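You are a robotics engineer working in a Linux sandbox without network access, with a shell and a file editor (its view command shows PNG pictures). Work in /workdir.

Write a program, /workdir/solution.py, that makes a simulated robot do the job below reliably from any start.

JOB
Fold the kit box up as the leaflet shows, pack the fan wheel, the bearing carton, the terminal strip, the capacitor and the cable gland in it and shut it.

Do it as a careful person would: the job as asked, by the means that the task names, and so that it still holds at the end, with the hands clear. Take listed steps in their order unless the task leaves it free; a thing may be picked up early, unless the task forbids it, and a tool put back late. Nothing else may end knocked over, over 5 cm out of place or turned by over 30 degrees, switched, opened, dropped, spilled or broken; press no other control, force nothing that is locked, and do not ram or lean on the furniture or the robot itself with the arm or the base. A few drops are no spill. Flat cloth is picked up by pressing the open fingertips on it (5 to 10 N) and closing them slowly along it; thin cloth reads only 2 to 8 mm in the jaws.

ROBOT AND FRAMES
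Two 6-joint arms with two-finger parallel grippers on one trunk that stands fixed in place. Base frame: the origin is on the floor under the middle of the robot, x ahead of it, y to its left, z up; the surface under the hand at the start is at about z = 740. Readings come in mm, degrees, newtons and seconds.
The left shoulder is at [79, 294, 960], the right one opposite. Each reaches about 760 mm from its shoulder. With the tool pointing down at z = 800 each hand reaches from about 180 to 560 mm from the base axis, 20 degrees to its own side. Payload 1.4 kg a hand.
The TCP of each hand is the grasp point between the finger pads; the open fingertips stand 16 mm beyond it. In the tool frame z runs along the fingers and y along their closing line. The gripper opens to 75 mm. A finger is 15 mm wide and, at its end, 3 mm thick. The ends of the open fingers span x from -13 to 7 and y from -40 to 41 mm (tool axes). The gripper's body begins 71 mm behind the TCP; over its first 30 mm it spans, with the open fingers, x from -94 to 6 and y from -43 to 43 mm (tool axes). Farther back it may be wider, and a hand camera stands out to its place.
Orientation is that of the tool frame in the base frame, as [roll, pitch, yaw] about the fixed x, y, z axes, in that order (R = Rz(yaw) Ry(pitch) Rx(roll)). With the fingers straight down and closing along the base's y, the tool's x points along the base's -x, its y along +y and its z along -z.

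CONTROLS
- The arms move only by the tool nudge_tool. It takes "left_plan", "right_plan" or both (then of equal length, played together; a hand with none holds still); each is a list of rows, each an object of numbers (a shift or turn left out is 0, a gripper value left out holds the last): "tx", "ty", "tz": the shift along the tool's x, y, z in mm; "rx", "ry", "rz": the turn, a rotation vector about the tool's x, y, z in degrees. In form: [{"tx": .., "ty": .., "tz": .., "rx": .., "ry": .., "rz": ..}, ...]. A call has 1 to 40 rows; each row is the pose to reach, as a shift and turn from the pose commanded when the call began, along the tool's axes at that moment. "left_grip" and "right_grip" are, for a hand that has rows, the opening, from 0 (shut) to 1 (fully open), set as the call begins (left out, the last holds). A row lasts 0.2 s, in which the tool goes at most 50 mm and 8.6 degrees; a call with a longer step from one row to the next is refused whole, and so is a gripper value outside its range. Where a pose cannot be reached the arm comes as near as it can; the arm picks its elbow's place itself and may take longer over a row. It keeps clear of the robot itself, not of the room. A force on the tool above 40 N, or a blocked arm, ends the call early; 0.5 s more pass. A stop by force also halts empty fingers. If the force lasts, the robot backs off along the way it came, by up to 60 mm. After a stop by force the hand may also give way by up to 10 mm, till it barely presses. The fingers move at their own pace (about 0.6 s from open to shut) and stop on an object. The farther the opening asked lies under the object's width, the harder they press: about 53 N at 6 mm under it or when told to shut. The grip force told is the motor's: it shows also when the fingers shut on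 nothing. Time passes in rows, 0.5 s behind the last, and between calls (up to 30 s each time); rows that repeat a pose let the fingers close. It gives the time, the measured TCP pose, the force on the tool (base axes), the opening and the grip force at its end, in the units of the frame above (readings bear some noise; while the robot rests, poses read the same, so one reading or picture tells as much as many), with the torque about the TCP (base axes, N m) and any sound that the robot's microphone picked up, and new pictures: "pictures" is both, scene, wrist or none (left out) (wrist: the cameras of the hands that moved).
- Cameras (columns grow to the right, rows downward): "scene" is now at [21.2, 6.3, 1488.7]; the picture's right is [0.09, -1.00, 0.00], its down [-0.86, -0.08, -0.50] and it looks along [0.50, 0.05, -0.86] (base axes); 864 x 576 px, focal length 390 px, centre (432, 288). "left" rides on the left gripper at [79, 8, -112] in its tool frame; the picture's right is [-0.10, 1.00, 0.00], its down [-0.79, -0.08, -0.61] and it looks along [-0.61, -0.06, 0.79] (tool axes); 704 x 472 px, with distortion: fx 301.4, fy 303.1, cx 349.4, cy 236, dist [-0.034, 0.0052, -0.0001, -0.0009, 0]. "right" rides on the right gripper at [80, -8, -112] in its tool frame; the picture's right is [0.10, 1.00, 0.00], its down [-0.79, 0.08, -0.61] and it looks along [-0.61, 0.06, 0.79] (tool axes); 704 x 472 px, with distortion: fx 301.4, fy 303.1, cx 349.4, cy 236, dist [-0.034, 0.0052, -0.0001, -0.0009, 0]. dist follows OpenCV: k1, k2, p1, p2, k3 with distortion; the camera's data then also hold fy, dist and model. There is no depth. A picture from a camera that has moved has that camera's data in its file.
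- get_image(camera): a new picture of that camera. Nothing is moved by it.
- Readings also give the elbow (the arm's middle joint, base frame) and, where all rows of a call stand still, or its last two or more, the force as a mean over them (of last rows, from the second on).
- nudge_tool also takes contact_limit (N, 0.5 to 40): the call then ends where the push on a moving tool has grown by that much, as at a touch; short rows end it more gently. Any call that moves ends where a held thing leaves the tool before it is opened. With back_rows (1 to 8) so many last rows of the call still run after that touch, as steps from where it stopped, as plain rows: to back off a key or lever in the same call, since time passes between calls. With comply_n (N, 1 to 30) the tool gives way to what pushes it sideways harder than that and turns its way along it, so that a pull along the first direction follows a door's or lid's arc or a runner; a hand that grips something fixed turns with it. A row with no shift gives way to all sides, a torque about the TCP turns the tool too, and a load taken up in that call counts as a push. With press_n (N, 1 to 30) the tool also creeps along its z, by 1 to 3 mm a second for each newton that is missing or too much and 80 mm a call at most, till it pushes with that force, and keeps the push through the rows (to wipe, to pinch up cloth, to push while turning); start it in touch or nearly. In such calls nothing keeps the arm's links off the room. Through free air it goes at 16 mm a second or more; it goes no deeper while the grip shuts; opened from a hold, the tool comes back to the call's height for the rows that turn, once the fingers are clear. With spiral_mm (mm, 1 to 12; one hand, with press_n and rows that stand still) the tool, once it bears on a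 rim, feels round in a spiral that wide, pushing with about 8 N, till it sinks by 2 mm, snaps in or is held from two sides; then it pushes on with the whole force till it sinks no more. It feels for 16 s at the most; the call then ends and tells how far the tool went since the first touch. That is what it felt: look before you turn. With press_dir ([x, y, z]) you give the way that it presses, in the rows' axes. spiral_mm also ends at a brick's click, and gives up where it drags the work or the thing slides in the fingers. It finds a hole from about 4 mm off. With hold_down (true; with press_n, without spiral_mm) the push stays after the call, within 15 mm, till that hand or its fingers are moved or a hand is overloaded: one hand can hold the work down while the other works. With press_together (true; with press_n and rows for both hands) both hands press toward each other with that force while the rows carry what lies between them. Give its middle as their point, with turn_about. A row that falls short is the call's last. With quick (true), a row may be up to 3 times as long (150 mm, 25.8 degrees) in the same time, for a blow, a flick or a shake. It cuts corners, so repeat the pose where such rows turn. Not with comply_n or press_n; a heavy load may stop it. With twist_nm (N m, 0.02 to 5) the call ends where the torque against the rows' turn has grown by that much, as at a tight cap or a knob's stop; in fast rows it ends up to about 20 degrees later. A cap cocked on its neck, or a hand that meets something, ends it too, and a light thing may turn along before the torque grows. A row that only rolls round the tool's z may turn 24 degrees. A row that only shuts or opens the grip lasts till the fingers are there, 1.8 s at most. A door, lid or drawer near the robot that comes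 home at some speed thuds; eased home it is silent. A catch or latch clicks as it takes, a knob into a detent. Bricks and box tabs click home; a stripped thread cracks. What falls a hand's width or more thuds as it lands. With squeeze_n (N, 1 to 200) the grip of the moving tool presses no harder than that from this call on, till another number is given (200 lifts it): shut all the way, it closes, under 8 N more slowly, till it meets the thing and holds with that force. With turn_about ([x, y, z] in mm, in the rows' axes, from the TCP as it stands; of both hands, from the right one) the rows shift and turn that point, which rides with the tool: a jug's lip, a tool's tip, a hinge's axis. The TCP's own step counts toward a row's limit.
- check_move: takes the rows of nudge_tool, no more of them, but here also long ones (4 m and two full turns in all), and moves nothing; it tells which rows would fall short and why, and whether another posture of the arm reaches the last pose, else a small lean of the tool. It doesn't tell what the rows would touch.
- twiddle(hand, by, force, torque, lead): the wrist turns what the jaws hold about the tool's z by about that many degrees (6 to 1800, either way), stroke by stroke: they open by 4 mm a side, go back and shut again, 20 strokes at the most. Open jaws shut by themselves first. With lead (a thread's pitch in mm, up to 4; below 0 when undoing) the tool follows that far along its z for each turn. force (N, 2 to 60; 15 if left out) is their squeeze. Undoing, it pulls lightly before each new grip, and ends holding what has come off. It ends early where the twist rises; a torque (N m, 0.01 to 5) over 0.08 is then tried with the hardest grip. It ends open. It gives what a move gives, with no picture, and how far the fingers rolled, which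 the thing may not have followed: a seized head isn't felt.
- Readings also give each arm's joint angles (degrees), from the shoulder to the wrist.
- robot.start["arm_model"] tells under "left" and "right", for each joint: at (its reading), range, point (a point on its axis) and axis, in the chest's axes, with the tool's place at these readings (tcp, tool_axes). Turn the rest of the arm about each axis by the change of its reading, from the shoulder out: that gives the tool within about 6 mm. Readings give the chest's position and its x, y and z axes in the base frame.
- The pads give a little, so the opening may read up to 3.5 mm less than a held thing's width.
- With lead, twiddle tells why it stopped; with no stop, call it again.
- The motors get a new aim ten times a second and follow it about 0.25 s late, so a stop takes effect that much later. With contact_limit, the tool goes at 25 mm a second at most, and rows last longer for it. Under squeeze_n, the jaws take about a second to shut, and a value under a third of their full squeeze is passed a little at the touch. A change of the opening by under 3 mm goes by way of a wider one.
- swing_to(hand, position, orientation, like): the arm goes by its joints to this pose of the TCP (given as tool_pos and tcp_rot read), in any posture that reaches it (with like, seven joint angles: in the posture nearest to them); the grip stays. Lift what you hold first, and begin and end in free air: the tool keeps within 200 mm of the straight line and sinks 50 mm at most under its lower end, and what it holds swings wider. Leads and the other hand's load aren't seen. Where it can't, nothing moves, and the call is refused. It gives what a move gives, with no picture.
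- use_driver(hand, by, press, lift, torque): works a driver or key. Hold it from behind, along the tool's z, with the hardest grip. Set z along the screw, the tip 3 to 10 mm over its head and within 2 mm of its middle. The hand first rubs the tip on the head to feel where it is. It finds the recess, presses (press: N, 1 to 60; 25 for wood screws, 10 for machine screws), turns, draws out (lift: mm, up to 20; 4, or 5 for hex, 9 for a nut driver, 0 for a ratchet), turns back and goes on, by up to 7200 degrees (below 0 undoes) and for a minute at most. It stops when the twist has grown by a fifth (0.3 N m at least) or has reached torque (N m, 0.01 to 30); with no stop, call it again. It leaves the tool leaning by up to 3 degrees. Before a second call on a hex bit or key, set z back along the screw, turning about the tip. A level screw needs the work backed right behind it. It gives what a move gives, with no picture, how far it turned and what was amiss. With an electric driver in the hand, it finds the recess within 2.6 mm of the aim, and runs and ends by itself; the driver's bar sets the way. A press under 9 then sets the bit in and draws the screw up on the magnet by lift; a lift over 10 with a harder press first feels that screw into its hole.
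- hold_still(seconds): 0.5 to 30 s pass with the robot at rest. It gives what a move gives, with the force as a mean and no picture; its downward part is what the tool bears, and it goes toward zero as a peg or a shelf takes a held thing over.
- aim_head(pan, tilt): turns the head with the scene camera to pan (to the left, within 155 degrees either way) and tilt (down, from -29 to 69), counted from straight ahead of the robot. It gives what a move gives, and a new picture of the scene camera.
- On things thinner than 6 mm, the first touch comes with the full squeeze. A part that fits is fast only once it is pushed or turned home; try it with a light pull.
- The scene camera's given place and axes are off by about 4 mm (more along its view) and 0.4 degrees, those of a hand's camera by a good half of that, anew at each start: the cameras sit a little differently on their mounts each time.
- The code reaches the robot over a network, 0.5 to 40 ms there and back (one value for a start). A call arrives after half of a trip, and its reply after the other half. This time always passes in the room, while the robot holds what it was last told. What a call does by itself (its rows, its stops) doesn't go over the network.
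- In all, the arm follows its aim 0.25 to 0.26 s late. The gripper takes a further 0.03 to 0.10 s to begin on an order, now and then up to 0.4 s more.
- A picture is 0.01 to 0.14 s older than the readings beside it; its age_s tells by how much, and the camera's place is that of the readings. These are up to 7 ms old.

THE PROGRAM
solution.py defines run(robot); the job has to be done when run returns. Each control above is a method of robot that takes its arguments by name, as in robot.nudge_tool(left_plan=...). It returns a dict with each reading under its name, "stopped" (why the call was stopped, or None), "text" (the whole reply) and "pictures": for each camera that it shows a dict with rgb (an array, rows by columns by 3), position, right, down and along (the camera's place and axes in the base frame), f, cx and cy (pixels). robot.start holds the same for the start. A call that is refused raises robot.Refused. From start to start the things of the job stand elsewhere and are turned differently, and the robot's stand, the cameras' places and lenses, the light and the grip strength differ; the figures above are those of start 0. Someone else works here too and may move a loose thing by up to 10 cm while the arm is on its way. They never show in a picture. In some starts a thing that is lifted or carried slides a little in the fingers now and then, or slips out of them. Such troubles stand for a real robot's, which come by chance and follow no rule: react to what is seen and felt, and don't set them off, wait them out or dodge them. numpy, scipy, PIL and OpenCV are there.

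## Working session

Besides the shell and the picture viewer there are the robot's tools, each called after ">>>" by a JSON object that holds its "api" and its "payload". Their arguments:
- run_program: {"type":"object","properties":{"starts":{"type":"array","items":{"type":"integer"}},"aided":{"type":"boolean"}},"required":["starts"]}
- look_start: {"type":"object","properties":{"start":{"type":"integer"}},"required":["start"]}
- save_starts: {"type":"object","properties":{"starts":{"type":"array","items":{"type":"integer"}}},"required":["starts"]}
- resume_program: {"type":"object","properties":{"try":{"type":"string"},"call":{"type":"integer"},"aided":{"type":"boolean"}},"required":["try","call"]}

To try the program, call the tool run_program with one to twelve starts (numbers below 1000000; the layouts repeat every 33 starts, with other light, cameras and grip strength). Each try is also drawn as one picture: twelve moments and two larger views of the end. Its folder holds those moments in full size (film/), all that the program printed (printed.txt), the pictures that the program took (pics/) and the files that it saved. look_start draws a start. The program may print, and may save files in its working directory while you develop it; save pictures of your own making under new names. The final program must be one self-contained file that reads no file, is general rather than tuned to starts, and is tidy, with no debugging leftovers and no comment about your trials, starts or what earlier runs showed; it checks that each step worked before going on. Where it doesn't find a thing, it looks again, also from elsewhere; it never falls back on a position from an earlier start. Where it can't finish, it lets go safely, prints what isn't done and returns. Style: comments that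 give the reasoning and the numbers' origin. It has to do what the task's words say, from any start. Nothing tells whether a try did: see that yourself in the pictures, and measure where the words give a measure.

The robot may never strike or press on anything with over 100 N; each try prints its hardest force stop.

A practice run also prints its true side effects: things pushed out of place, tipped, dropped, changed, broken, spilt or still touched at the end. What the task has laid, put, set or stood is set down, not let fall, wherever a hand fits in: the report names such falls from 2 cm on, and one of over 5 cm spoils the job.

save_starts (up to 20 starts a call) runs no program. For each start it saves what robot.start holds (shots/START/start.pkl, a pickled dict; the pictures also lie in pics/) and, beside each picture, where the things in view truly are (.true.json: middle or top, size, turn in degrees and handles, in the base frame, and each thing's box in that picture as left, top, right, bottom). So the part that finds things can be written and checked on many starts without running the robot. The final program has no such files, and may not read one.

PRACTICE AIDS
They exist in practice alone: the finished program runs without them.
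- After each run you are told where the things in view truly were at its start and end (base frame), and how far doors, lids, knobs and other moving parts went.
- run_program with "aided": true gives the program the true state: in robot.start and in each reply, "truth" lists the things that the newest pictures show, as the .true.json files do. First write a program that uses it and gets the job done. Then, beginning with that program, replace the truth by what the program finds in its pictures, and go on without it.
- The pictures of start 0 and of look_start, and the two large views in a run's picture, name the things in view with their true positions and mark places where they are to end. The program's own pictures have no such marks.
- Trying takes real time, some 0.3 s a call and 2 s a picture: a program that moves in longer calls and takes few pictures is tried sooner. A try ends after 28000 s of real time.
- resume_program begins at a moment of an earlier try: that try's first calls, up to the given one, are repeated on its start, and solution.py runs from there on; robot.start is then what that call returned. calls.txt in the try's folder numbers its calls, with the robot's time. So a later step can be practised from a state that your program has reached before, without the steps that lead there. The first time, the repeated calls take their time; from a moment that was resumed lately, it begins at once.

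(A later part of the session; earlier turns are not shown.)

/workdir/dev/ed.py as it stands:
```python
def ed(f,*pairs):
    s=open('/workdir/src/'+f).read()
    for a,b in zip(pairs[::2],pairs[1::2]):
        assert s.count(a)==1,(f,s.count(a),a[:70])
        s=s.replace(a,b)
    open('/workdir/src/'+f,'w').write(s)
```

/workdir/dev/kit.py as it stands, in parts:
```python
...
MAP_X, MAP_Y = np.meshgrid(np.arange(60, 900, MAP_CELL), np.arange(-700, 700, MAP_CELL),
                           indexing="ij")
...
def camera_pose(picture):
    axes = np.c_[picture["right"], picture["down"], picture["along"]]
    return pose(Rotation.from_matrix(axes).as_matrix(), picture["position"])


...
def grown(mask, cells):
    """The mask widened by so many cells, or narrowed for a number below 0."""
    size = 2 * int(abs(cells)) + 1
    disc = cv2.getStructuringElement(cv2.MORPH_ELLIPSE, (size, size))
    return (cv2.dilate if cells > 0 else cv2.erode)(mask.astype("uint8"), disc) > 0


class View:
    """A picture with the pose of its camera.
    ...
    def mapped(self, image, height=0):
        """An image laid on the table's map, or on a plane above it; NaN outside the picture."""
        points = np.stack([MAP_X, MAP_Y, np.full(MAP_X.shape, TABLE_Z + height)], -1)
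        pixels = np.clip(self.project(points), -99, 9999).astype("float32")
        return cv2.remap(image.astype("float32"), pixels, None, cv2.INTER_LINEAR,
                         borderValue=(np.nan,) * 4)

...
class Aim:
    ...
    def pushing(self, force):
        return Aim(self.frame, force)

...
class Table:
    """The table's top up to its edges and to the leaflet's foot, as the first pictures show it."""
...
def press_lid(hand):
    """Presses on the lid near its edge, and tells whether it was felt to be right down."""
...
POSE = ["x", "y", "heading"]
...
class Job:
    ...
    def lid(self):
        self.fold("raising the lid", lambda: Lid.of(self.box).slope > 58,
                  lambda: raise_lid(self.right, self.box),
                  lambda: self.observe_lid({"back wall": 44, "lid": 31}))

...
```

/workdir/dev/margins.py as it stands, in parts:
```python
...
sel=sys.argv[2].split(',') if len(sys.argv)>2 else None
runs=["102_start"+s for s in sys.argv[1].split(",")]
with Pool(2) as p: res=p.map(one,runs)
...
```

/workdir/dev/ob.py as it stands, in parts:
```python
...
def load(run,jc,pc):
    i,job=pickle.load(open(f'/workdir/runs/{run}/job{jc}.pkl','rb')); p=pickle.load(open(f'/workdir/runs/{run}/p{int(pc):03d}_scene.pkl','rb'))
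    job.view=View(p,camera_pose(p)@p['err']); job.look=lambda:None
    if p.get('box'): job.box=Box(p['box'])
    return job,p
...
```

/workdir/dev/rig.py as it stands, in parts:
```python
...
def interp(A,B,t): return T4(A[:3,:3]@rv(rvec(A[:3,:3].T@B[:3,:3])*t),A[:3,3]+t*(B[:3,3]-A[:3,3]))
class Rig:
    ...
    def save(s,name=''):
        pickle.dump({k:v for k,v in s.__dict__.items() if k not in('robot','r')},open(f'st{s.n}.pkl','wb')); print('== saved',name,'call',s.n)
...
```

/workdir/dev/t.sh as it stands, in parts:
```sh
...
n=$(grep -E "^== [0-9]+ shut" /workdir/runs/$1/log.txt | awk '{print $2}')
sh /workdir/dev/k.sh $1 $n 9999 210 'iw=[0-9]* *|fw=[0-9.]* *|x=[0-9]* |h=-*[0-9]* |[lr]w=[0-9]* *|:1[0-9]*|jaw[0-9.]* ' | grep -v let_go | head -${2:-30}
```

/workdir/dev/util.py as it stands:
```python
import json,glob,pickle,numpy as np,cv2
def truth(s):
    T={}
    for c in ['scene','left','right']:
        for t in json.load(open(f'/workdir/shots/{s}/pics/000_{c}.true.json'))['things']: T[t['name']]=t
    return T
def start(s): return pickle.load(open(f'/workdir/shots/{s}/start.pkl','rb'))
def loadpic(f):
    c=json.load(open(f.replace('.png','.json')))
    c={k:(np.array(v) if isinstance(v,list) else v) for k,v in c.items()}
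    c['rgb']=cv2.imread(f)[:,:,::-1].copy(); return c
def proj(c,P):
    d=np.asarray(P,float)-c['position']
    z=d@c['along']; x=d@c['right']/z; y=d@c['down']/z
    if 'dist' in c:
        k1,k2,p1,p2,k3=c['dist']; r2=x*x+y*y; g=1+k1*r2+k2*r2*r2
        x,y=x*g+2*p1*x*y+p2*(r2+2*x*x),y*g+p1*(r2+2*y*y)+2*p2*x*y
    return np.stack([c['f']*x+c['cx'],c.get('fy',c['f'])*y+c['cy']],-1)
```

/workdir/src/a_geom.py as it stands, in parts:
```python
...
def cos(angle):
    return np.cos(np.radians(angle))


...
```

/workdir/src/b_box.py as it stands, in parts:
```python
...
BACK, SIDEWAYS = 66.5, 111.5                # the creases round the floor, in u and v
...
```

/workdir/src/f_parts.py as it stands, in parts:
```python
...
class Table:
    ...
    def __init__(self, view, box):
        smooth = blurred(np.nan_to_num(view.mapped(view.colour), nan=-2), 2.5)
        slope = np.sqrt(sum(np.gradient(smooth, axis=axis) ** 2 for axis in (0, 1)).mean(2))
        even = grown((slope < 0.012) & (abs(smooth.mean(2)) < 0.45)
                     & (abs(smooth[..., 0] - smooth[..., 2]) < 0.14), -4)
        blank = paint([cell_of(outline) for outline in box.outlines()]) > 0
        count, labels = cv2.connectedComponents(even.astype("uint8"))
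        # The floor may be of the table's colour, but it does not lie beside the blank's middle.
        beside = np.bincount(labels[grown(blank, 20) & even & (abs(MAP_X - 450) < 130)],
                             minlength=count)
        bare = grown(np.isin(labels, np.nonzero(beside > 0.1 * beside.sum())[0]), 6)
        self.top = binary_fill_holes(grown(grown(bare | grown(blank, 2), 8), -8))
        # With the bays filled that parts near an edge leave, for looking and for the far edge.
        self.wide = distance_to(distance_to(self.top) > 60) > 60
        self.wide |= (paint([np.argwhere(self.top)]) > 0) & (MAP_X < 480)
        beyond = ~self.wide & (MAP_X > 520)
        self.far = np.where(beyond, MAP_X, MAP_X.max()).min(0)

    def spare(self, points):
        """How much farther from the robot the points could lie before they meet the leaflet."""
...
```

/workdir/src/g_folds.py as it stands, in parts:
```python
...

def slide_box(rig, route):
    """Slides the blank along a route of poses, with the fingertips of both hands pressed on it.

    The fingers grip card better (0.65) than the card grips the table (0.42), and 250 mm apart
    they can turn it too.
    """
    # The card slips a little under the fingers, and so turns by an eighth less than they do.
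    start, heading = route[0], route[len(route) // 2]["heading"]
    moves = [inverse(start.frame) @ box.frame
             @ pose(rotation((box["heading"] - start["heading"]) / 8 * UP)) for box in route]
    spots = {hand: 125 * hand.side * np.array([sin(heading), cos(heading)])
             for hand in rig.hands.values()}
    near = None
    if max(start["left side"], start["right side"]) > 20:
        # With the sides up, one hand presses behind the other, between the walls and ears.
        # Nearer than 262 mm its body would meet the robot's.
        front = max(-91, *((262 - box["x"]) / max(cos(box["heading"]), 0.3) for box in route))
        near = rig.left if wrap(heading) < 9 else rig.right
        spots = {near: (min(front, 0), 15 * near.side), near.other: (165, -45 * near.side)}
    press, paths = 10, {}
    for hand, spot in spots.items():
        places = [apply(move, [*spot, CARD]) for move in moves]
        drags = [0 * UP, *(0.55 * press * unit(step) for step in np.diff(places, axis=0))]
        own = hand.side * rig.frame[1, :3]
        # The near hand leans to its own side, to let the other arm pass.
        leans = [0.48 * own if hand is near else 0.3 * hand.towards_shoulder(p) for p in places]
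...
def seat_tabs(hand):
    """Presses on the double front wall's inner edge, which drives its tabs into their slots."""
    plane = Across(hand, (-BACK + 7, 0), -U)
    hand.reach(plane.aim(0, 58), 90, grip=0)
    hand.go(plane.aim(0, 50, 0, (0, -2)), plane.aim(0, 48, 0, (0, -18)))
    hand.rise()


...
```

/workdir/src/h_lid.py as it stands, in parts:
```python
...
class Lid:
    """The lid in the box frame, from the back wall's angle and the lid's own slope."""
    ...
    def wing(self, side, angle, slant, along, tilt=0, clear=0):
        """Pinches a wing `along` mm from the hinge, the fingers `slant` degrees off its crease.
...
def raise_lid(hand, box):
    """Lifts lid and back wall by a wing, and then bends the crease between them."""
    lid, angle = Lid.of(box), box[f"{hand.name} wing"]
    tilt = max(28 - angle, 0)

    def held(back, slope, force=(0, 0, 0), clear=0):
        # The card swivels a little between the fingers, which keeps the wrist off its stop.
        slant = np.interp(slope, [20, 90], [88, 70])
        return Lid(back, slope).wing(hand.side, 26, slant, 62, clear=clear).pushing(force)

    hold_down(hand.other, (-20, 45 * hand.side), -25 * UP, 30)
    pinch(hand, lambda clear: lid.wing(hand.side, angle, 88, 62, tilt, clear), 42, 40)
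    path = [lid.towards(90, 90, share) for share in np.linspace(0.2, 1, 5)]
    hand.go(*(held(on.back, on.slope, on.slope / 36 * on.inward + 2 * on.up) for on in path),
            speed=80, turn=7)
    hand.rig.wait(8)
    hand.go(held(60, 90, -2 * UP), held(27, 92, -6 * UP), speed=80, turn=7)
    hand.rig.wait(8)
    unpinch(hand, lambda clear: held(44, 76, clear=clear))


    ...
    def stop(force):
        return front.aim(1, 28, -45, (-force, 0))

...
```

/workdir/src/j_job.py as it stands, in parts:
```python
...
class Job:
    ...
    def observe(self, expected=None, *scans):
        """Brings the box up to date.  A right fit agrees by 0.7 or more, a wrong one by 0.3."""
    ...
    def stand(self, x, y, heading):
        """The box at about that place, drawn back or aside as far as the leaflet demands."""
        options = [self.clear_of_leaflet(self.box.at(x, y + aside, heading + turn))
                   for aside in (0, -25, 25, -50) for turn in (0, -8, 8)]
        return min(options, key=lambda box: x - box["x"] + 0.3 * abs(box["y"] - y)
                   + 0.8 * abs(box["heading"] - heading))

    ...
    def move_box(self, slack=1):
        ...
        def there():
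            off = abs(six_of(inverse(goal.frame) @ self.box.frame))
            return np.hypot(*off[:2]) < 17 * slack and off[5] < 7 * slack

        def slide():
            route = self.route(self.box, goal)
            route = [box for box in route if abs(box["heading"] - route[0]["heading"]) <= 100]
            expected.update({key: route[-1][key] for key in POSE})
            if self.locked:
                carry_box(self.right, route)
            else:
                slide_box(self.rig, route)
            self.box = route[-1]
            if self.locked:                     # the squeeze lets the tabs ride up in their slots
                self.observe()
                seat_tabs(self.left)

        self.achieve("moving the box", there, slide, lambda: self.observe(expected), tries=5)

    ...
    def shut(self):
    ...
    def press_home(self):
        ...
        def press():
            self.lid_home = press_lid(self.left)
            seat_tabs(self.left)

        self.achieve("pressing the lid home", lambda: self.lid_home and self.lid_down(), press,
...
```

View /workdir/pics/a.png

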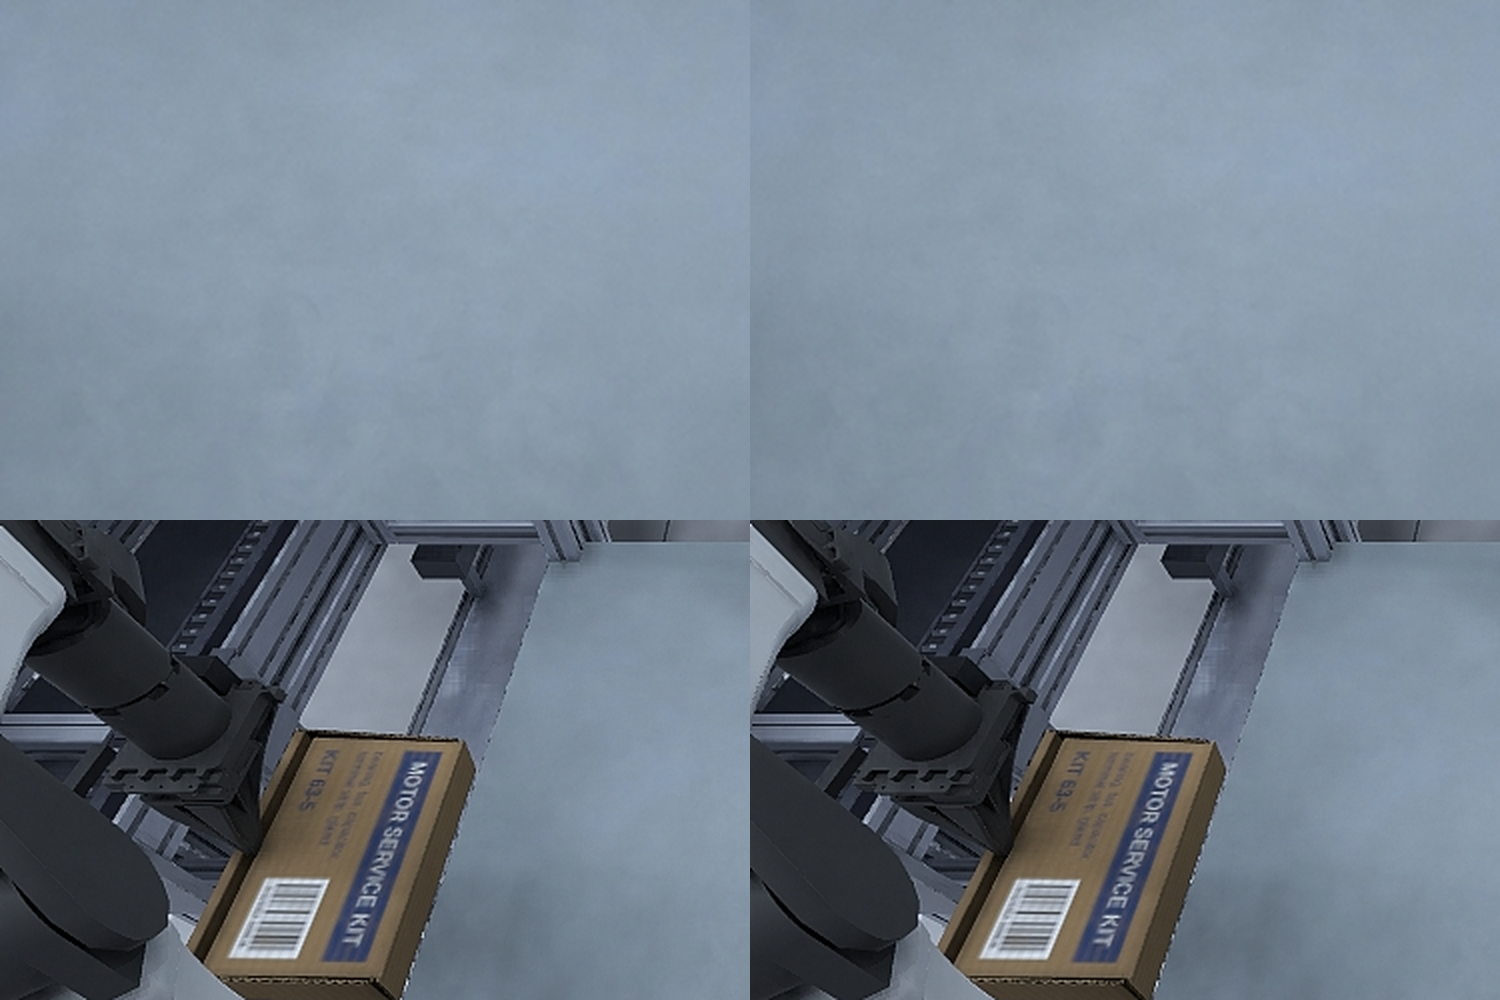

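```bash
cd /workdir; for s in 0 1 2 4 5 7 9 11 12 14 23; do echo "-- $s"; awk '/== .* turn the box back/{p=1} p' runs/102_start$s/log.txt | grep -E "seat_tabs:1389|press_lid:16.. .*\[-38 0 45|click" | sed -E 's/ nudge / /; s/rot\[[-0-9 ]*\] //; s/jaw[0-9.]*//' | cut -c1-150; done 2>&1 | head -70
```

```text
-- 0
304 seat_tabs:1389 |l aim[-60 0 48] got[-63.9 -0.3 46.3] F[0 1 -18] 
455 seat_tabs:1389 |l aim[-60 0 48] got[-61.3 -2.9 45.3] F[-1 -1 -15] 
486 press_lid:1630 |l aim[-38 0 45] got[-42.2 -3.3 39.7] F[-1 1 -8] 
488 press_lid:1633 |l aim[-38 0 45] got[-41.5 -2.5 42.7] F[0 2 0] 
492 seat_tabs:1389 |l aim[-59 0 48] got[-61.7 -2.8 45.2] F[-1 -2 -17] 
-- 1
266 seat_tabs:1389 |l aim[-60 0 48] got[-60.5 -0.7 46.9] F[0 0 -19] 
428 seat_tabs:1389 |l aim[-60 0 48] got[-59.5 0.1 46.3] F[0 1 -16] 
458 press_lid:1630 |l aim[-38 0 45] got[-37.5 0.5 41. ] F[0 1 -9] 
460 press_lid:1633 |l aim[-38 0 45] got[-39.1 -2.3 43.1] F[0 1 1] 
464 seat_tabs:1389 |l aim[-59 0 48] got[-59.6 -0.2 46.7] F[0 1 -16] 
-- 2
251 seat_tabs:1389 |l aim[-60 0 48] got[-62.8 0.2 47.1] F[0 -1 -17] 
402 seat_tabs:1389 |l aim[-60 0 48] got[-59.1 -0.7 46. ] F[-1 0 -18] 
433 press_lid:1630 |l aim[-38 0 45] got[-39.9 0.4 40.3] F[0 0 -9] 
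435 press_lid:1633 |l aim[-38 0 45] got[-39.1 -0.6 42.4] F[1 2 1] 
439 seat_tabs:1389 |l aim[-59 0 48] got[-59.5 -0.9 45.7] F[0 0 -17] 
-- 4
282 seat_tabs:1389 |l aim[-60 0 48] got[-61.7 -1.7 47.3] F[0 -1 -18] 
434 seat_tabs:1389 |l aim[-60 0 48] got[-59.4 -1.4 46.9] F[-1 1 -17] 
464 press_lid:1630 |l aim[-38 0 45] got[-38.1 0.2 40.6] F[0 0 -11] 
466 press_lid:1633 |l aim[-38 0 45] got[-38.2 -0.3 42.3] F[0 0 -1] 
470 seat_tabs:1389 |l aim[-60 0 48] got[-58.1 0.9 44.5] F[-2 1 -18] 
-- 5
295 seat_tabs:1389 |l aim[-60 0 48] got[-61.2 -1.4 46.6] F[1 0 -16] 
456 seat_tabs:1389 |l aim[-59 0 48] got[-59.7 -2.3 45.7] F[-1 1 -17] 
486 press_lid:1630 |l aim[-38 0 45] got[-41.2 -2.1 40.5] F[-1 1 -10] 
488 press_lid:1633 |l aim[-38 0 45] got[-37.6 -3.1 43.5] F[-1 -2 0] 
492 seat_tabs:1389 |l aim[-60 0 48] got[-60.8 -1.2 45.6] F[-2 2 -15] 
-- 7
289 seat_tabs:1389 |l aim[-60 0 48] got[-61.7 -0.1 47.1] F[-1 1 -19] 
441 seat_tabs:1389 |l aim[-59 0 48] got[-60.1 -1.1 46. ] F[-1 0 -17] 
472 press_lid:1630 |l aim[-38 0 45] got[-38.8 -1.3 40.5] F[-1 0 -10] 
474 press_lid:1633 |l aim[-38 0 45] got[-39. -1.3 43.9] F[0 -1 2] 
478 seat_tabs:1389 |l aim[-60 0 48] got[-59.8 -1.2 46.2] F[-1 0 -18] 
-- 9
286 seat_tabs:1389 |l aim[-60 0 48] got[-61.6 -0.7 46.9] F[0 0 -18] 
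438 seat_tabs:1389 |l aim[-60 0 48] got[-61.3 -0.5 46.2] F[0 1 -17] 
468 press_lid:1630 |l aim[-38 0 45] got[-41.1 -1.1 40.5] F[-1 -1 -11] 
470 press_lid:1633 |l aim[-38 0 45] got[-39.5 -2.6 42.8] F[0 0 0] 
474 seat_tabs:1389 |l aim[-59 0 48] got[-59.4 -0.6 46.1] F[0 2 -16] 
-- 11
280 seat_tabs:1389 |l aim[-60 0 48] got[-61.2 -1.7 47.2] F[0 -1 -17] 
432 seat_tabs:1389 |l aim[-60 0 48] got[-58.3 0.2 47.3] F[0 2 -17] 
462 press_lid:1630 |l aim[-38 0 45] got[-37.8 0.5 41.3] F[1 1 -10] 
464 press_lid:1633 |l aim[-38 0 45] got[-38.9 -2.4 43.5] F[1 0 0] 
468 seat_tabs:1389 |l aim[-60 0 48] got[-59. 2.5 39.8] F[0 1 -16] 
-- 12
262 seat_tabs:1389 |l aim[-60 0 48] got[-64.4 -0.3 46.8] F[1 1 -19] 
414 seat_tabs:1389 |l aim[-60 0 48] got[-59.1 -2.1 44.4] F[-1 0 -16] 
444 press_lid:1630 |l aim[-38 0 45] got[-39.7 -2.3 40.1] F[0 -1 -9] 
446 press_lid:1633 |l aim[-38 0 45] got[-38.5 -3.2 44. ] F[0 0 0] 
450 seat_tabs:1389 |l aim[-60 0 48] got[-59. -2.4 45.7] F[0 -1 -16] 
-- 14
273 seat_tabs:1389 |l aim[-60 0 48] got[-61.8 -1.8 47.8] F[0 0 -18] 
424 seat_tabs:1389 |l aim[-60 0 48] got[-59. -1.1 46.8] F[0 2 -17] 
454 press_lid:1630 |l aim[-38 0 45] got[-38.9 -0.2 41.1] F[1 1 -12] 
456 press_lid:1633 |l aim[-38 0 45] got[-38.2 -1.5 43.3] F[-1 0 -1] 
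460 seat_tabs:1389 |l aim[-60 0 48] got[-59. -0.9 46.7] F[1 1 -17] 
-- 23
285 seat_tabs:1389 |l aim[-60 0 48] got[-61.9 -0.9 46.8] F[0 2 -18] 
486 seat_tabs:1389 |l aim[-60 0 48] got[-59.1 0.3 44.7] F[0 0 -15] 
517 press_lid:1630 |l aim[-38 0 45] got[-40. -1.5 40.5] F[-1 0 -10] 
519 press_lid:1633 |l aim[-38 0 45] got[-37.5 -3.1 43. ] F[-1 -1 1] 
523 seat_tabs:1389 |l aim[-59 0 48] got[-61. -1.2 46.3] F[-1 0 -17] 
```

View /workdir/runs/103_start55/film.png

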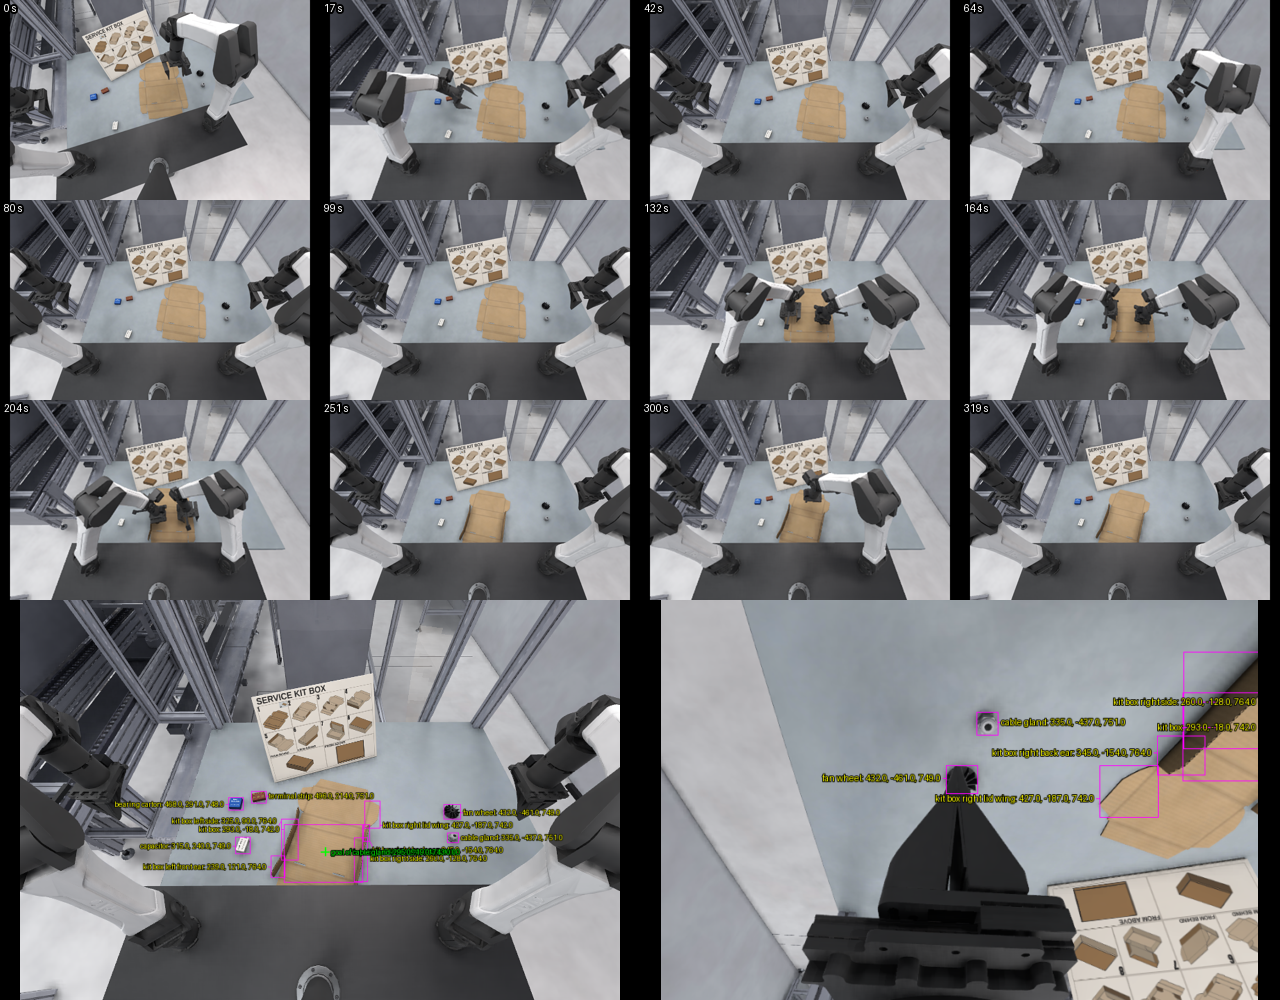

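View /workdir/runs/103_start56/film.png

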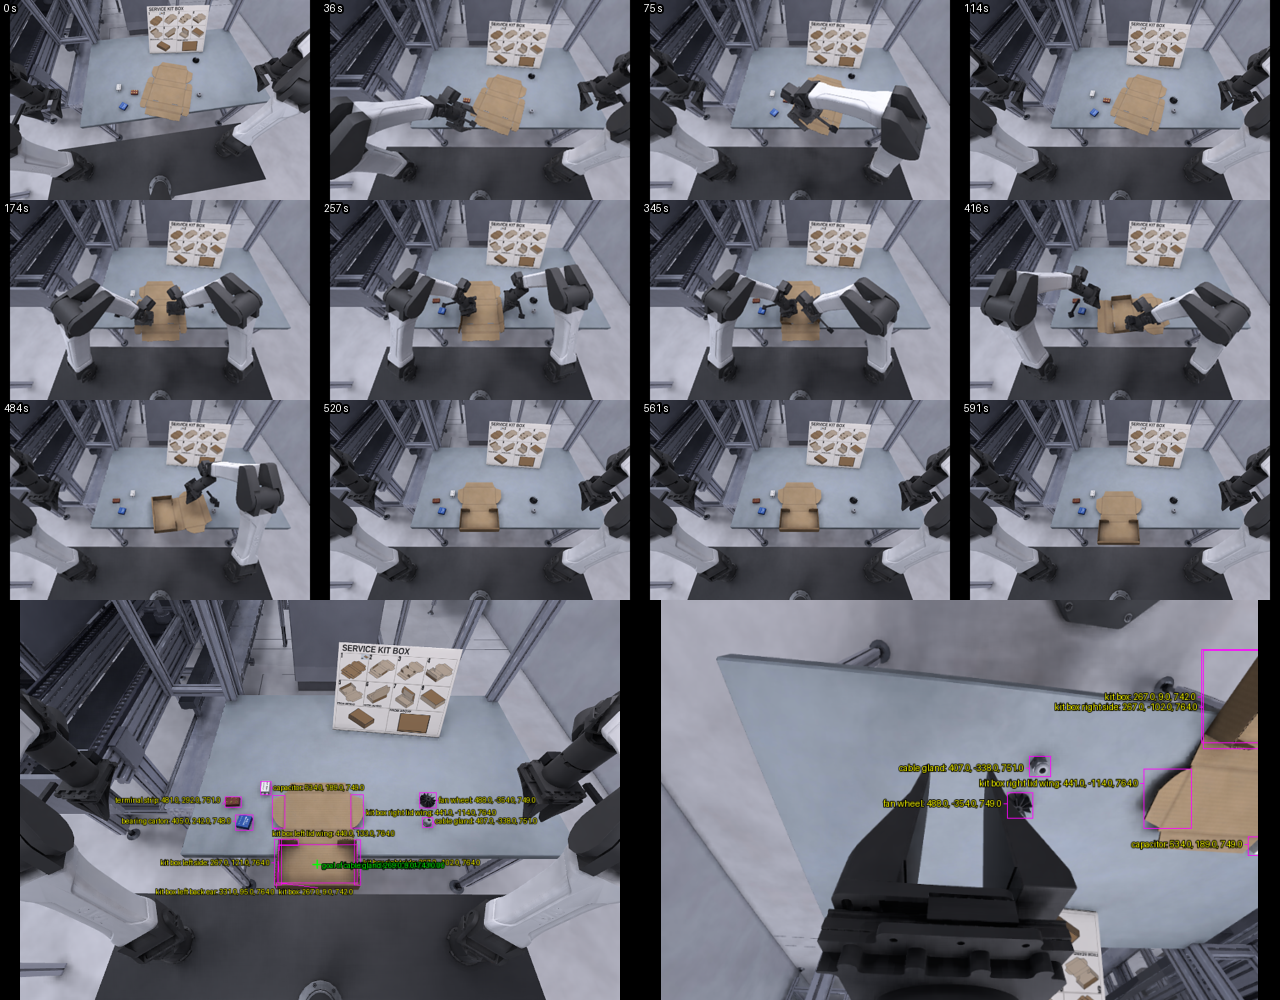

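```bash
cd /workdir; cat > dev/edge.py <<'EOF'
import sys,pickle,glob; sys.path.insert(0,'/workdir/dev')
import kit; from kit import *
from PIL import Image
tiles=[]
for s in range(33):
    ds=[d for d in sorted(glob.glob(f'/workdir/runs/*_start{s}')) if len(glob.glob(d+'/job*.pkl'))>2 and glob.glob(d+'/p00[0-5]_scene.pkl') and int(d.split('/')[-1][:3])>=80]
    if not ds: print(s,'none'); continue
    d=ds[-1]; p=pickle.load(open(sorted(glob.glob(d+'/p00[0-5]_scene.pkl'))[-1],'rb')); view=View(p,camera_pose(p)@p['err'])
    f=sorted(glob.glob(d+'/job*.pkl'),key=lambda p:int(p.split('job')[-1][:-4]))[1]; i,job=pickle.load(open(f,'rb'))
    t=Table(view,job.box); near=np.where(t.top,MAP_X,999).min(0); ys=MAP_Y[0]
    print(s,d[-11:],'near',[int(np.interp(y,ys,near)) for y in(-350,-250,-150,0,150,250,350)],'far',[int(np.interp(y,ys,t.far)) for y in(-200,-100,0,100,200)],'box',[round(job.box[k]) for k in POSE])
    im=np.nan_to_num(view.mapped(p['rgb'])).astype('uint8'); im[t.top&~grown(t.top,-2)]=(255,0,0); tiles.append(im[::-1,::-1][::2,::2][20:,30:-30])
while len(tiles)%6: tiles.append(tiles[0]*0)
Image.fromarray(np.vstack([np.hstack(tiles[i:i+6]) for i in range(0,len(tiles),6)])).save('/workdir/pics/a.png')
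EOF
OMP_NUM_THREADS=1 python dev/edge.py
```

```text
0 /102_start0 near [260, 260, 262, 216, 260, 262, 268] far [898, 898, 746, 714, 686] box [490, -16, 175]
1 /102_start1 near [266, 266, 268, 292, 268, 268, 270] far [774, 776, 790, 898, 898] box [469, -61, 28]
2 /102_start2 near [212, 210, 210, 210, 208, 212, 208] far [668, 690, 718, 898, 898] box [422, -2, -8]
3 /087_start3 near [248, 248, 248, 250, 252, 250, 252] far [774, 750, 736, 740, 754] box [458, 6, 1]
4 /102_start4 near [256, 256, 256, 274, 326, 256, 256] far [768, 768, 784, 898, 898] box [448, -68, 5]
5 /102_start5 near [262, 262, 260, 236, 260, 260, 258] far [748, 744, 732, 730, 898] box [430, 23, -25]
6 /087_start6 near [210, 210, 214, 214, 214, 214, 216] far [712, 726, 706, 898, 898] box [503, -69, -155]
7 /102_start7 near [258, 258, 274, 256, 256, 254, 196] far [750, 744, 764, 898, 898] box [452, -112, -34]
8 /090_start8 near [212, 212, 212, 214, 210, 290, 210] far [702, 702, 704, 710, 898] box [377, -109, 19]
9 /102_start9 near [250, 256, 232, 250, 250, 252, 252] far [728, 736, 752, 898, 898] box [508, -116, -167]
10 090_start10 near [194, 194, 174, 194, 194, 194, 194] far [636, 636, 644, 700, 898] box [363, -120, -27]
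11 102_start11 near [254, 254, 254, 252, 252, 252, 252] far [728, 748, 898, 898, 898] box [426, -135, -7]
12 102_start12 near [258, 258, 256, 212, 226, 256, 256] far [718, 724, 742, 748, 898] box [379, 69, -17]
13 087_start13 near [212, 190, 178, 212, 212, 212, 212] far [716, 726, 712, 898, 898] box [349, -157, 7]
14 102_start14 near [250, 252, 252, 252, 252, 252, 254] far [732, 752, 748, 758, 898] box [472, -86, -10]
15 091_start15 near [188, 168, 182, 188, 190, 188, 188] far [634, 632, 622, 898, 898] box [350, -171, -11]
16 087_start16 near [256, 256, 264, 218, 260, 258, 258] far [898, 766, 762, 764, 762] box [392, -35, 32]
17 087_start17 near [252, 218, 202, 224, 250, 248, 248] far [752, 744, 728, 718, 850] box [368, -123, 7]
18 090_start18 near [188, 188, 190, 190, 176, 268, 194] far [640, 646, 668, 662, 714] box [390, -37, 125]
19 090_start19 near [210, 210, 188, 214, 210, 210, 210] far [712, 700, 688, 690, 898] box [361, -144, -11]
20 087_start20 near [200, 134, 90, 146, 202, 200, 202] far [674, 662, 646, 898, 898] box [370, -137, 173]
21 090_start21 near [208, 210, 224, 160, 210, 298, 212] far [712, 694, 706, 690, 696] box [332, 0, 9]
22 102_start22 near [180, 200, 174, 178, 178, 178, 178] far [654, 634, 586, 554, 610] box [347, -147, -10]
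23 102_start23 near [296, 298, 240, 296, 298, 298, 298] far [786, 796, 898, 898, 898] box [431, -118, -22]
24 091_start24 near [252, 252, 276, 268, 252, 252, 252] far [758, 764, 770, 838, 898] box [430, -47, -12]
25 091_start25 near [184, 192, 180, 188, 188, 188, 190] far [648, 670, 898, 898, 898] box [357, -154, -18]
26 090_start26 near [256, 256, 256, 260, 258, 260, 260] far [780, 758, 760, 774, 898] box [469, -22, 15]
27 091_start27 near [208, 208, 208, 220, 208, 208, 210] far [700, 722, 716, 726, 898] box [395, -27, -25]
28 091_start28 near [262, 268, 262, 272, 262, 262, 262] far [804, 742, 760, 756, 766] box [449, 7, 45]
29 091_start29 near [312, 312, 312, 300, 310, 310, 308] far [824, 818, 812, 806, 898] box [478, 14, 23]
30 091_start30 near [208, 208, 210, 220, 208, 208, 208] far [680, 696, 694, 698, 898] box [375, -71, -20]
31 091_start31 near [188, 178, 154, 172, 192, 192, 192] far [666, 664, 660, 682, 898] box [320, -112, 9]
32 091_start32 near [252, 252, 252, 276, 250, 252, 252] far [764, 758, 762, 772, 898] box [445, -3, 4]
```

View /workdir/pics/a.png

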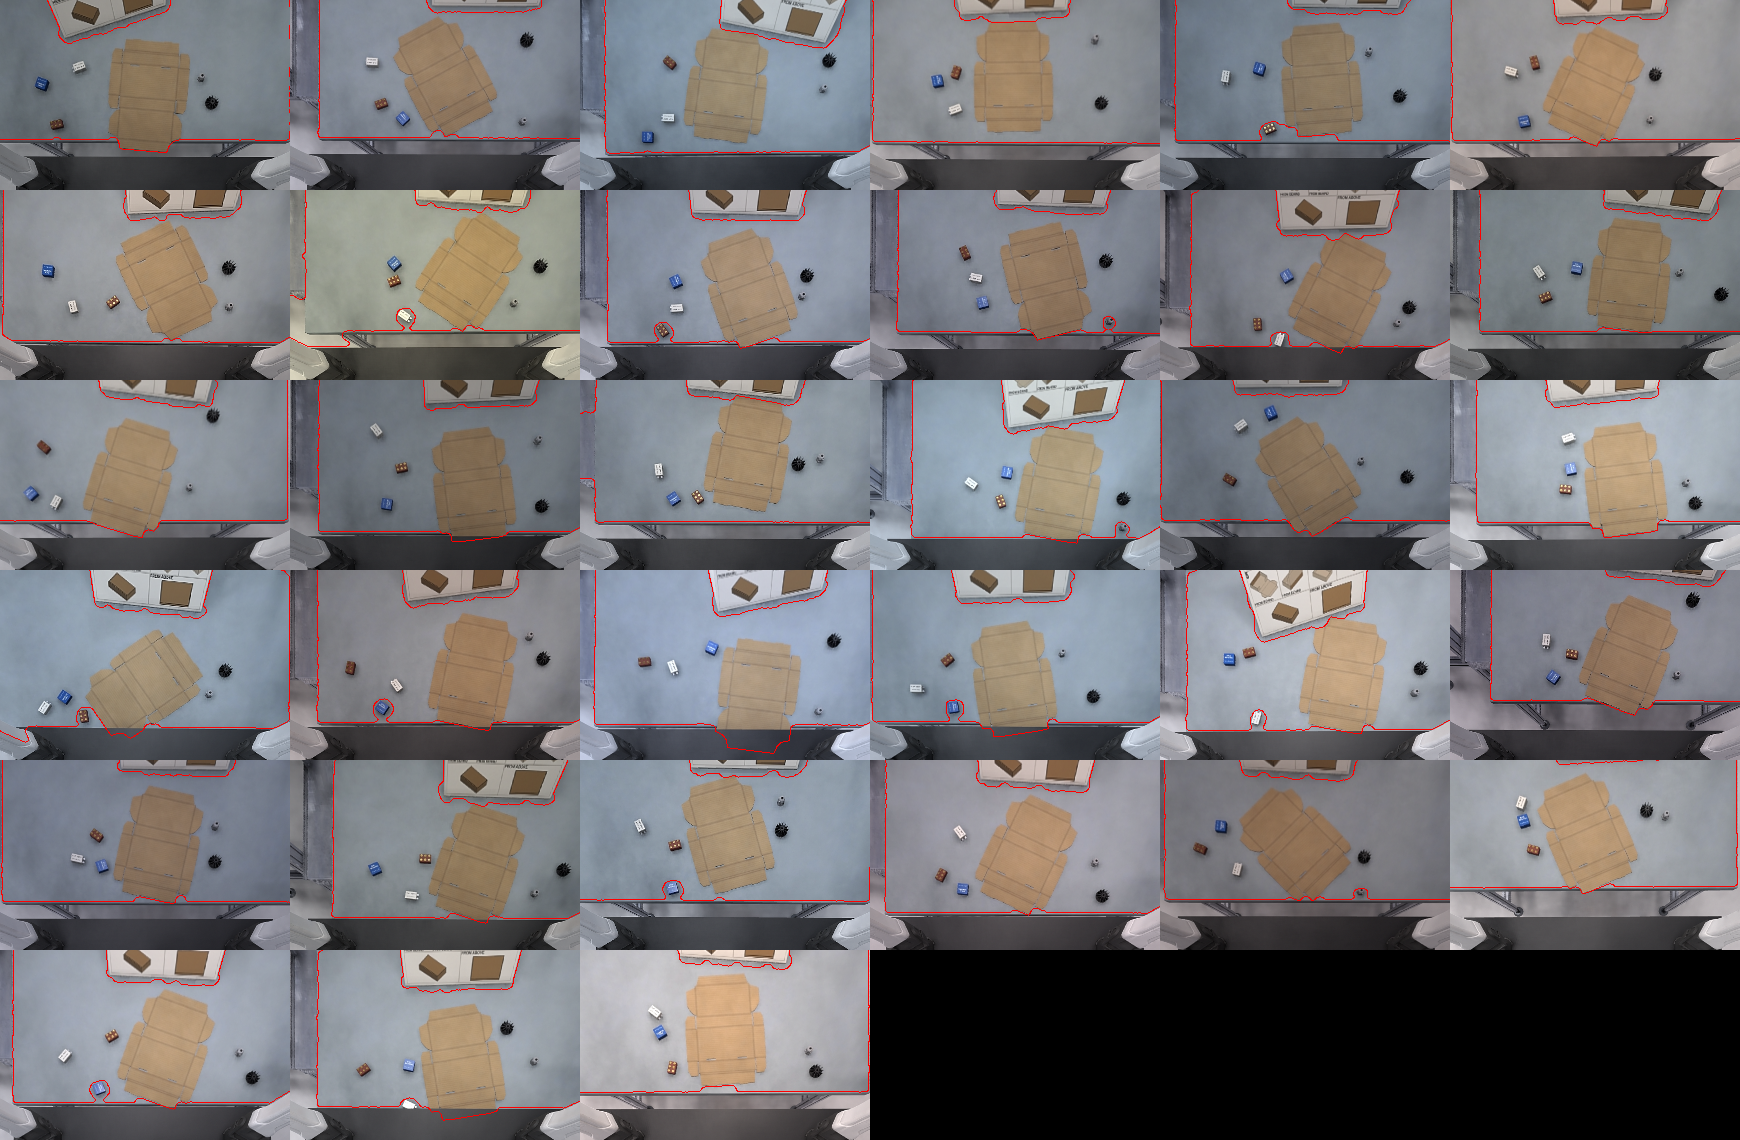

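```bash
cd /workdir; for r in 092 093 094 095 096 097 098 099 100 101; do for d in runs/${r}_start*; do echo "$d: $(grep -E 'wt=' $d/log.txt | grep -v OBS | sed -E 's/^[0-9]+ [a-z_]+ ([a-z_]+):.*wt=([0-9.]+).*/\1 \2/; t; d' | awk '{ if ($1!=p) printf " %s", $1; if ($2!=q) printf " %s", $2; p=$1; q=$2 }' | cut -c1-330) $(grep -c click $d/log.txt)"; done; done; cat dev/fing.py | head -30
```

```text
runs/092_start32:  lower_lid 78 both 81 press_home review 1
runs/093_start32:  seat_tabs 78 79 80 lower_lid 79 both press_home review 1
runs/094_start32:  0
runs/095_start32:  shut 77.6 80.9 81.3 81.4 81.5 81.4 80.6 1
runs/096_start32:  lower_lid 77.6 77.7 both 78.4 78.5 let_go 78.7 review lower_lid 78.6 78.7 both 78.8 79.0 let_go review lower_lid 78.9 79.0 both 79.4 79.5 let_go review lower_lid 79.4 both let_go review 1
runs/097_start32:  lower_lid 77.6 77.7 both press_home 77.9 let_go review lower_lid 78.1 both press_home let_go 78.2 review lower_lid 78.3 both press_home let_go 78.4 review lower_lid 78.5 both press_home 78.6 review 0
runs/098_start32:  lower_lid 77.6 both 77.7 77.8 77.9 observe_shut press_lid seat_tabs 83.1 83.2 1
runs/099_start32:  lower_lid 77.6 both 77.7 79.0 79.5 observe_shut lower_lid 79.4 both let_go observe_shut lower_lid 79.3 both let_go observe_shut lower_lid 79.2 both observe_shut press_lid seat_tabs 84.7 84.1 1
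runs/100_start32:  lower_lid 77.6 77.7 both observe_shut 1
runs/101_start32:  lower_lid 77.6 both 77.7 78.4 81.0 81.1 let_go observe_shut lower_lid 81.0 both 81.1 81.2 81.5 observe_shut 1
import sys; sys.path.insert(0,'/workdir/dev')
from util import *; from kin import *
R0=rv([-90,0,0])@rv([0,0,-90])@DOWN
S=3.2;outs=[]
for f,roll,ax,off in (('005',0,0,0),('009',90,1,-20)):
    c=loadpic(f'runs/007_start3/pics/{f}_scene.png'); R=R0@rv([0,0,roll-35]); 
    z,a=np.meshgrid(np.arange(-200,35,1/S),np.arange(-110,110,1/S))
    P=np.stack([a,a*0+off,z],-1) if ax==0 else np.stack([a*0+off,a,z],-1)
    p=proj(c,P@R.T+[280,-60,1130]).astype(np.float32)-.5
    im=cv2.remap(c['rgb'][:,:,::-1].copy(),p[...,0],p[...,1],cv2.INTER_CUBIC); im=(255*(im/255)**.6).astype('uint8')
    for k in range(-200,35,20):
        x=int((k+200)*S); im[:,x]=im[:,x]//2+np.array([0,0,127],'uint8'); cv2.putText(im,str(k),(x+2,14),0,.45,(0,0,255),1)
    for k in range(-100,110,20):
        y=int((k+110)*S); im[y]=im[y]//2+np.array([0,0,127],'uint8'); cv2.putText(im,str(k),(0,y-2),0,.45,(0,0,255),1)
    outs.append(im)
cv2.imwrite('pics/a.png',np.hstack(outs))
```

```bash
cd /workdir; for r in 092 093 095 096 098 099 100 101; do echo "-- $r"; grep -B1 -A1 click runs/${r}_start32/log.txt | sed -E 's/ nudge / /; s/\|[lr] aim\[[^]]*\] got\[[^]]*\] rot\[[^]]*\]//g; s/ (lfe|rfe|lbe|rbe|ls|rs|lw|rw|x|y|h)=[-0-9]*//g' | cut -c1-200; done; grep -h -c click runs/102_start*/log.txt | tr '\n' ' '; grep -h click runs/102_start[0-4]/log.txt | cut -c1-200
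```

```text
-- 092
415 both:1596  F[4 0 -4] jaw51.0  F[-6 1 0] jaw60.2 f=96 wt=78 l=82 bw=87 iw=101 fw=90
416 both:1596  F[-1 1 -8] jaw74.7  F[-1 -1 0] jaw60.0 l=94 wt=81 bw=87 f=85 iw=98 fw=89 heard: click, click
417 both:1596  F[0 -3 0] jaw74.7  F[0 0 0] jaw60.0 bw=87 l=94 wt=81 f=85 iw=98 fw=89
-- 093
408 lower_lid:1568  F[1 1 0] jaw59.9 wt=80 fw=90 iw=99 l=26 f=57 bw=36
409 lower_lid:1569  F[7 0 0] jaw0.0  F[-8 0 0] jaw59.7 wt=79 fw=91 iw=100 bw=91 l=36 f=57 heard: click, click
410 lower_lid:1572  F[3 0 -1] jaw0.0  F[-4 0 -1] jaw60.0 wt=79 fw=90 bw=91 l=64 f=57
-- 095
401 shut:77  F[0 0 -1] jaw0.0 wt=77.6 iw=101 fw=89.5 bw=36 l=26
402 shut:79  F[0 0 -11] jaw0.0 wt=80.9 iw=98 fw=89.5 bw=36 l=26 heard: click, click
403 shut:80  F[-2 -2 1] jaw0.0 wt=80.9 iw=98 fw=89.4 bw=36 l=26
-- 096
481 lower_lid:1569  F[0 2 0] jaw60.0 wt=79.5 fw=89.4 iw=99 l=45 bw=51 f=61
482 lower_lid:1570  F[7 0 0] jaw0.0  F[-9 0 -1] jaw59.9 wt=79.4 fw=90.6 bw=91 l=46 f=61 heard: click, click
483 lower_lid:1573  F[3 1 -2] jaw0.0  F[-2 0 -1] jaw59.9 wt=79.4 fw=89.9 bw=91 f=61 l=68
-- 098
429 seat_tabs:1389  F[0 -1 1] jaw0.1 wt=77.9 iw=101 fw=89.5 f=84 l=96 bw=87
430 seat_tabs:1390  F[1 2 -16] jaw0.1 wt=83.1 iw=97 fw=89.5 f=82 l=96 bw=87 heard: click, click
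431 seat_tabs:1391  F[0 -2 -1] jaw0.1 wt=83.2 iw=97 fw=89.5 f=82 l=96 bw=87
-- 099
427 lower_lid:1569  F[0 0 -1] jaw59.8 wt=79.5 fw=89.4 iw=100 l=44 bw=50 f=67
428 lower_lid:1570  F[6 1 0] jaw0.0  F[-8 1 -1] jaw59.9 wt=79.4 fw=90.6 iw=100 bw=91 l=45 f=67 heard: click, click
429 lower_lid:1573  F[3 0 0] jaw0.0  F[-2 1 -3] jaw59.9 wt=79.4 fw=89.8 iw=100 bw=91 l=66 f=67
-- 100
431 seat_tabs:1388  F[0 -1 1] jaw0.2
432 seat_tabs:1389  F[-1 0 -18] jaw0.2 heard: click, click
433 seat_tabs:1390  F[-2 -3 0] jaw0.2
-- 101
413 both:1593  F[4 1 -4] jaw39.8  F[-3 1 -1] jaw59.6 f=90 wt=78.4 bw=86 l=76 iw=100 fw=89.5
414 both:1593  F[4 1 -8] jaw40.7  F[-3 0 0] jaw59.8 f=92 wt=81.0 bw=86 l=77 iw=98 fw=90.3 heard: click, click
415 both:1593  F[3 1 -12] jaw40.7  F[-2 1 1] jaw59.8 f=92 wt=81.0 bw=86 l=77 iw=98 fw=90.3
1 1 1 1 1 1 1 1 1 1 1 1 266 nudge roll_front:1421 |l aim[-62 0 6] got[-68.4 -2.8 -2.9] rot[0 2 0] F[-2 -2 -20] jaw8.8 heard: click, click
228 nudge roll_front:1421 |l aim[-63 0 6] got[-65.9 2.1 8. ] rot[0 1 0] F[1 0 -25] jaw9.4 heard: click, click
213 nudge roll_front:1421 |l aim[-63 0 6] got[-65. -2.2 7.4] rot[0 0 0] F[1 -1 -26] jaw9.0 heard: click, click
244 nudge roll_front:1421 |l aim[-62 0 6] got[-64.7 1.3 1.1] rot[0 0 0] F[0 0 -23] jaw9.3 heard: click, click
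```

```bash
cd /workdir; python - <<'EOF'
import sys; sys.path.insert(0,'dev')
from ed import ed
ed('j_job.py',
"""            self.lid_home = press_lid(self.left)
            seat_tabs(self.left)
""","""            self.shut()                         # in case it has sprung open again
            self.lid_home = press_lid(self.left)
""",
"""        \"\"\"The box at about that place, drawn back or aside as far as the leaflet demands.\"\"\"
""","""        \"\"\"The box at about that place, as far as the table's edge and the leaflet allow.\"\"\"
        x = max(x, self.table.near + BACK + 6)      # the front wall has to stand on the table
""",
"slide_box(self.rig, route)","slide_box(self.rig, route, self.table.near)",
"""            if self.locked:                     # the squeeze lets the tabs ride up in their slots
                self.observe()
                seat_tabs(self.left)
""","""            if self.locked:                     # the squeeze lets the tabs ride up in their slots
                self.observe()
                if there():
                    seat_tabs(self.left)
""")
ed('f_parts.py',
"""        self.far = np.where(beyond, MAP_X, MAP_X.max()).min(0)
""","""        self.far = np.where(beyond, MAP_X, MAP_X.max()).min(0)
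        self.near = np.median(np.where(self.top, MAP_X, MAP_X.max()).min(0)[abs(MAP_Y[0]) < 420])
""")
ed('g_folds.py',
"def slide_box(rig, route):","def slide_box(rig, route, table_edge):",
"""        front = max(-91, *((262 - box["x"]) / max(cos(box["heading"]), 0.3) for box in route))
""","""        least = max(262, table_edge + 10)
        front = max(-91, *((least - box["x"]) / max(cos(box["heading"]), 0.3) for box in route))
""")
EOF
sh dev/mk.sh; python dev/lint.py; sed -i 's/^OFF=.*/OFF=eval(sys.argv[3]) if len(sys.argv)>3 else [(0,0,0),(17,0,0),(-17,0,0),(-60,0,0),(0,17,7),(0,-17,-7),(0,17,-7),(0,-17,7)]/; s/runs=\["102_start"+s for/runs=[s if "_" in s else "102_start"+s for/' dev/margins.py; export OMP_NUM_THREADS=1 OPENBLAS_NUM_THREADS=1; timeout 500 python dev/margins.py 23,1,4,091_start29 raise,wingL,wingR,flap,carry2 "[(30,0,0),(44,0,0),(55,0,0),(44,0,4),(44,0,-4)]"
```

```text
attrs never read set()
[(30, 0, 0), (44, 0, 0), (55, 0, 0), (44, 0, 4), (44, 0, -4)]
raise     18/25 r2    0/21 r2   -4/12 r2   -8/-2 r2   24/26 r4 ('raise_lid', 1524)
wingL     13/15 l5   15/16 l5   15/17 l3    9/11 l5   10/15 l3 ('fold_wing', 1548)
wingR      8/12 r3    1/11 r3   -5/9  r2  -14/3  r2    7/9  r5 ('fold_wing', 1543)
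flap      12/20 r3    0/17 r2   -4/14 r2   -2/17 r2    6/18 r2 ('fold_flap', 1559)
carry2    32/36 r3   32/36 r3   32/36 r3   32/36 r3   32/36 r3 ('carry_box', 1578)
```

```bash
cd /workdir; python - <<'EOF'
import sys; sys.path.insert(0,'dev')
from ed import ed
ed('h_lid.py',
"""    def held(back, slope, force=(0, 0, 0), clear=0):
        # The card swivels a little between the fingers, which keeps the wrist off its stop.
        slant = np.interp(slope, [20, 90], [88, 70])
        return Lid(back, slope).wing(hand.side, 26, slant, 62, clear=clear).pushing(force)
""","""    def slant(slope):
        \"\"\"The card swivels a little between the fingers, which keeps the joints off their stops.\"\"\"
        return np.interp(slope, [20, 90], [88, 72]) + (box["x"] - 345) / 7

    def held(back, slope, force=(0, 0, 0), clear=0):
        return Lid(back, slope).wing(hand.side, 26, slant(slope), 62, clear=clear).pushing(force)
""",
"lid.wing(hand.side, angle, 88, 62, tilt, clear)","lid.wing(hand.side, angle, slant(lid.slope), 62, tilt, clear)")
EOF
sh dev/go.sh "film=()"; python dev/lint.py;  export OMP_NUM_THREADS=1 OPENBLAS_NUM_THREADS=1; timeout 500 python dev/margins.py 23,1,4,22 raise "[(-60,0,0),(-60,0,8),(-60,0,-8),(0,0,0),(0,0,6),(44,0,0),(44,0,4),(44,0,-4)]"
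```

```text
attrs never read set()
[(-60, 0, 0), (-60, 0, 8), (-60, 0, -8), (0, 0, 0), (0, 0, 6), (44, 0, 0), (44, 0, 4), (44, 0, -4)]
raise     11/15 r2   -3/12 r3    3/7  r2   18/23 r2   -1/23 r2   18/21 r3   11/19 r2   12/17 r3 ('raise_lid', 1528)
```

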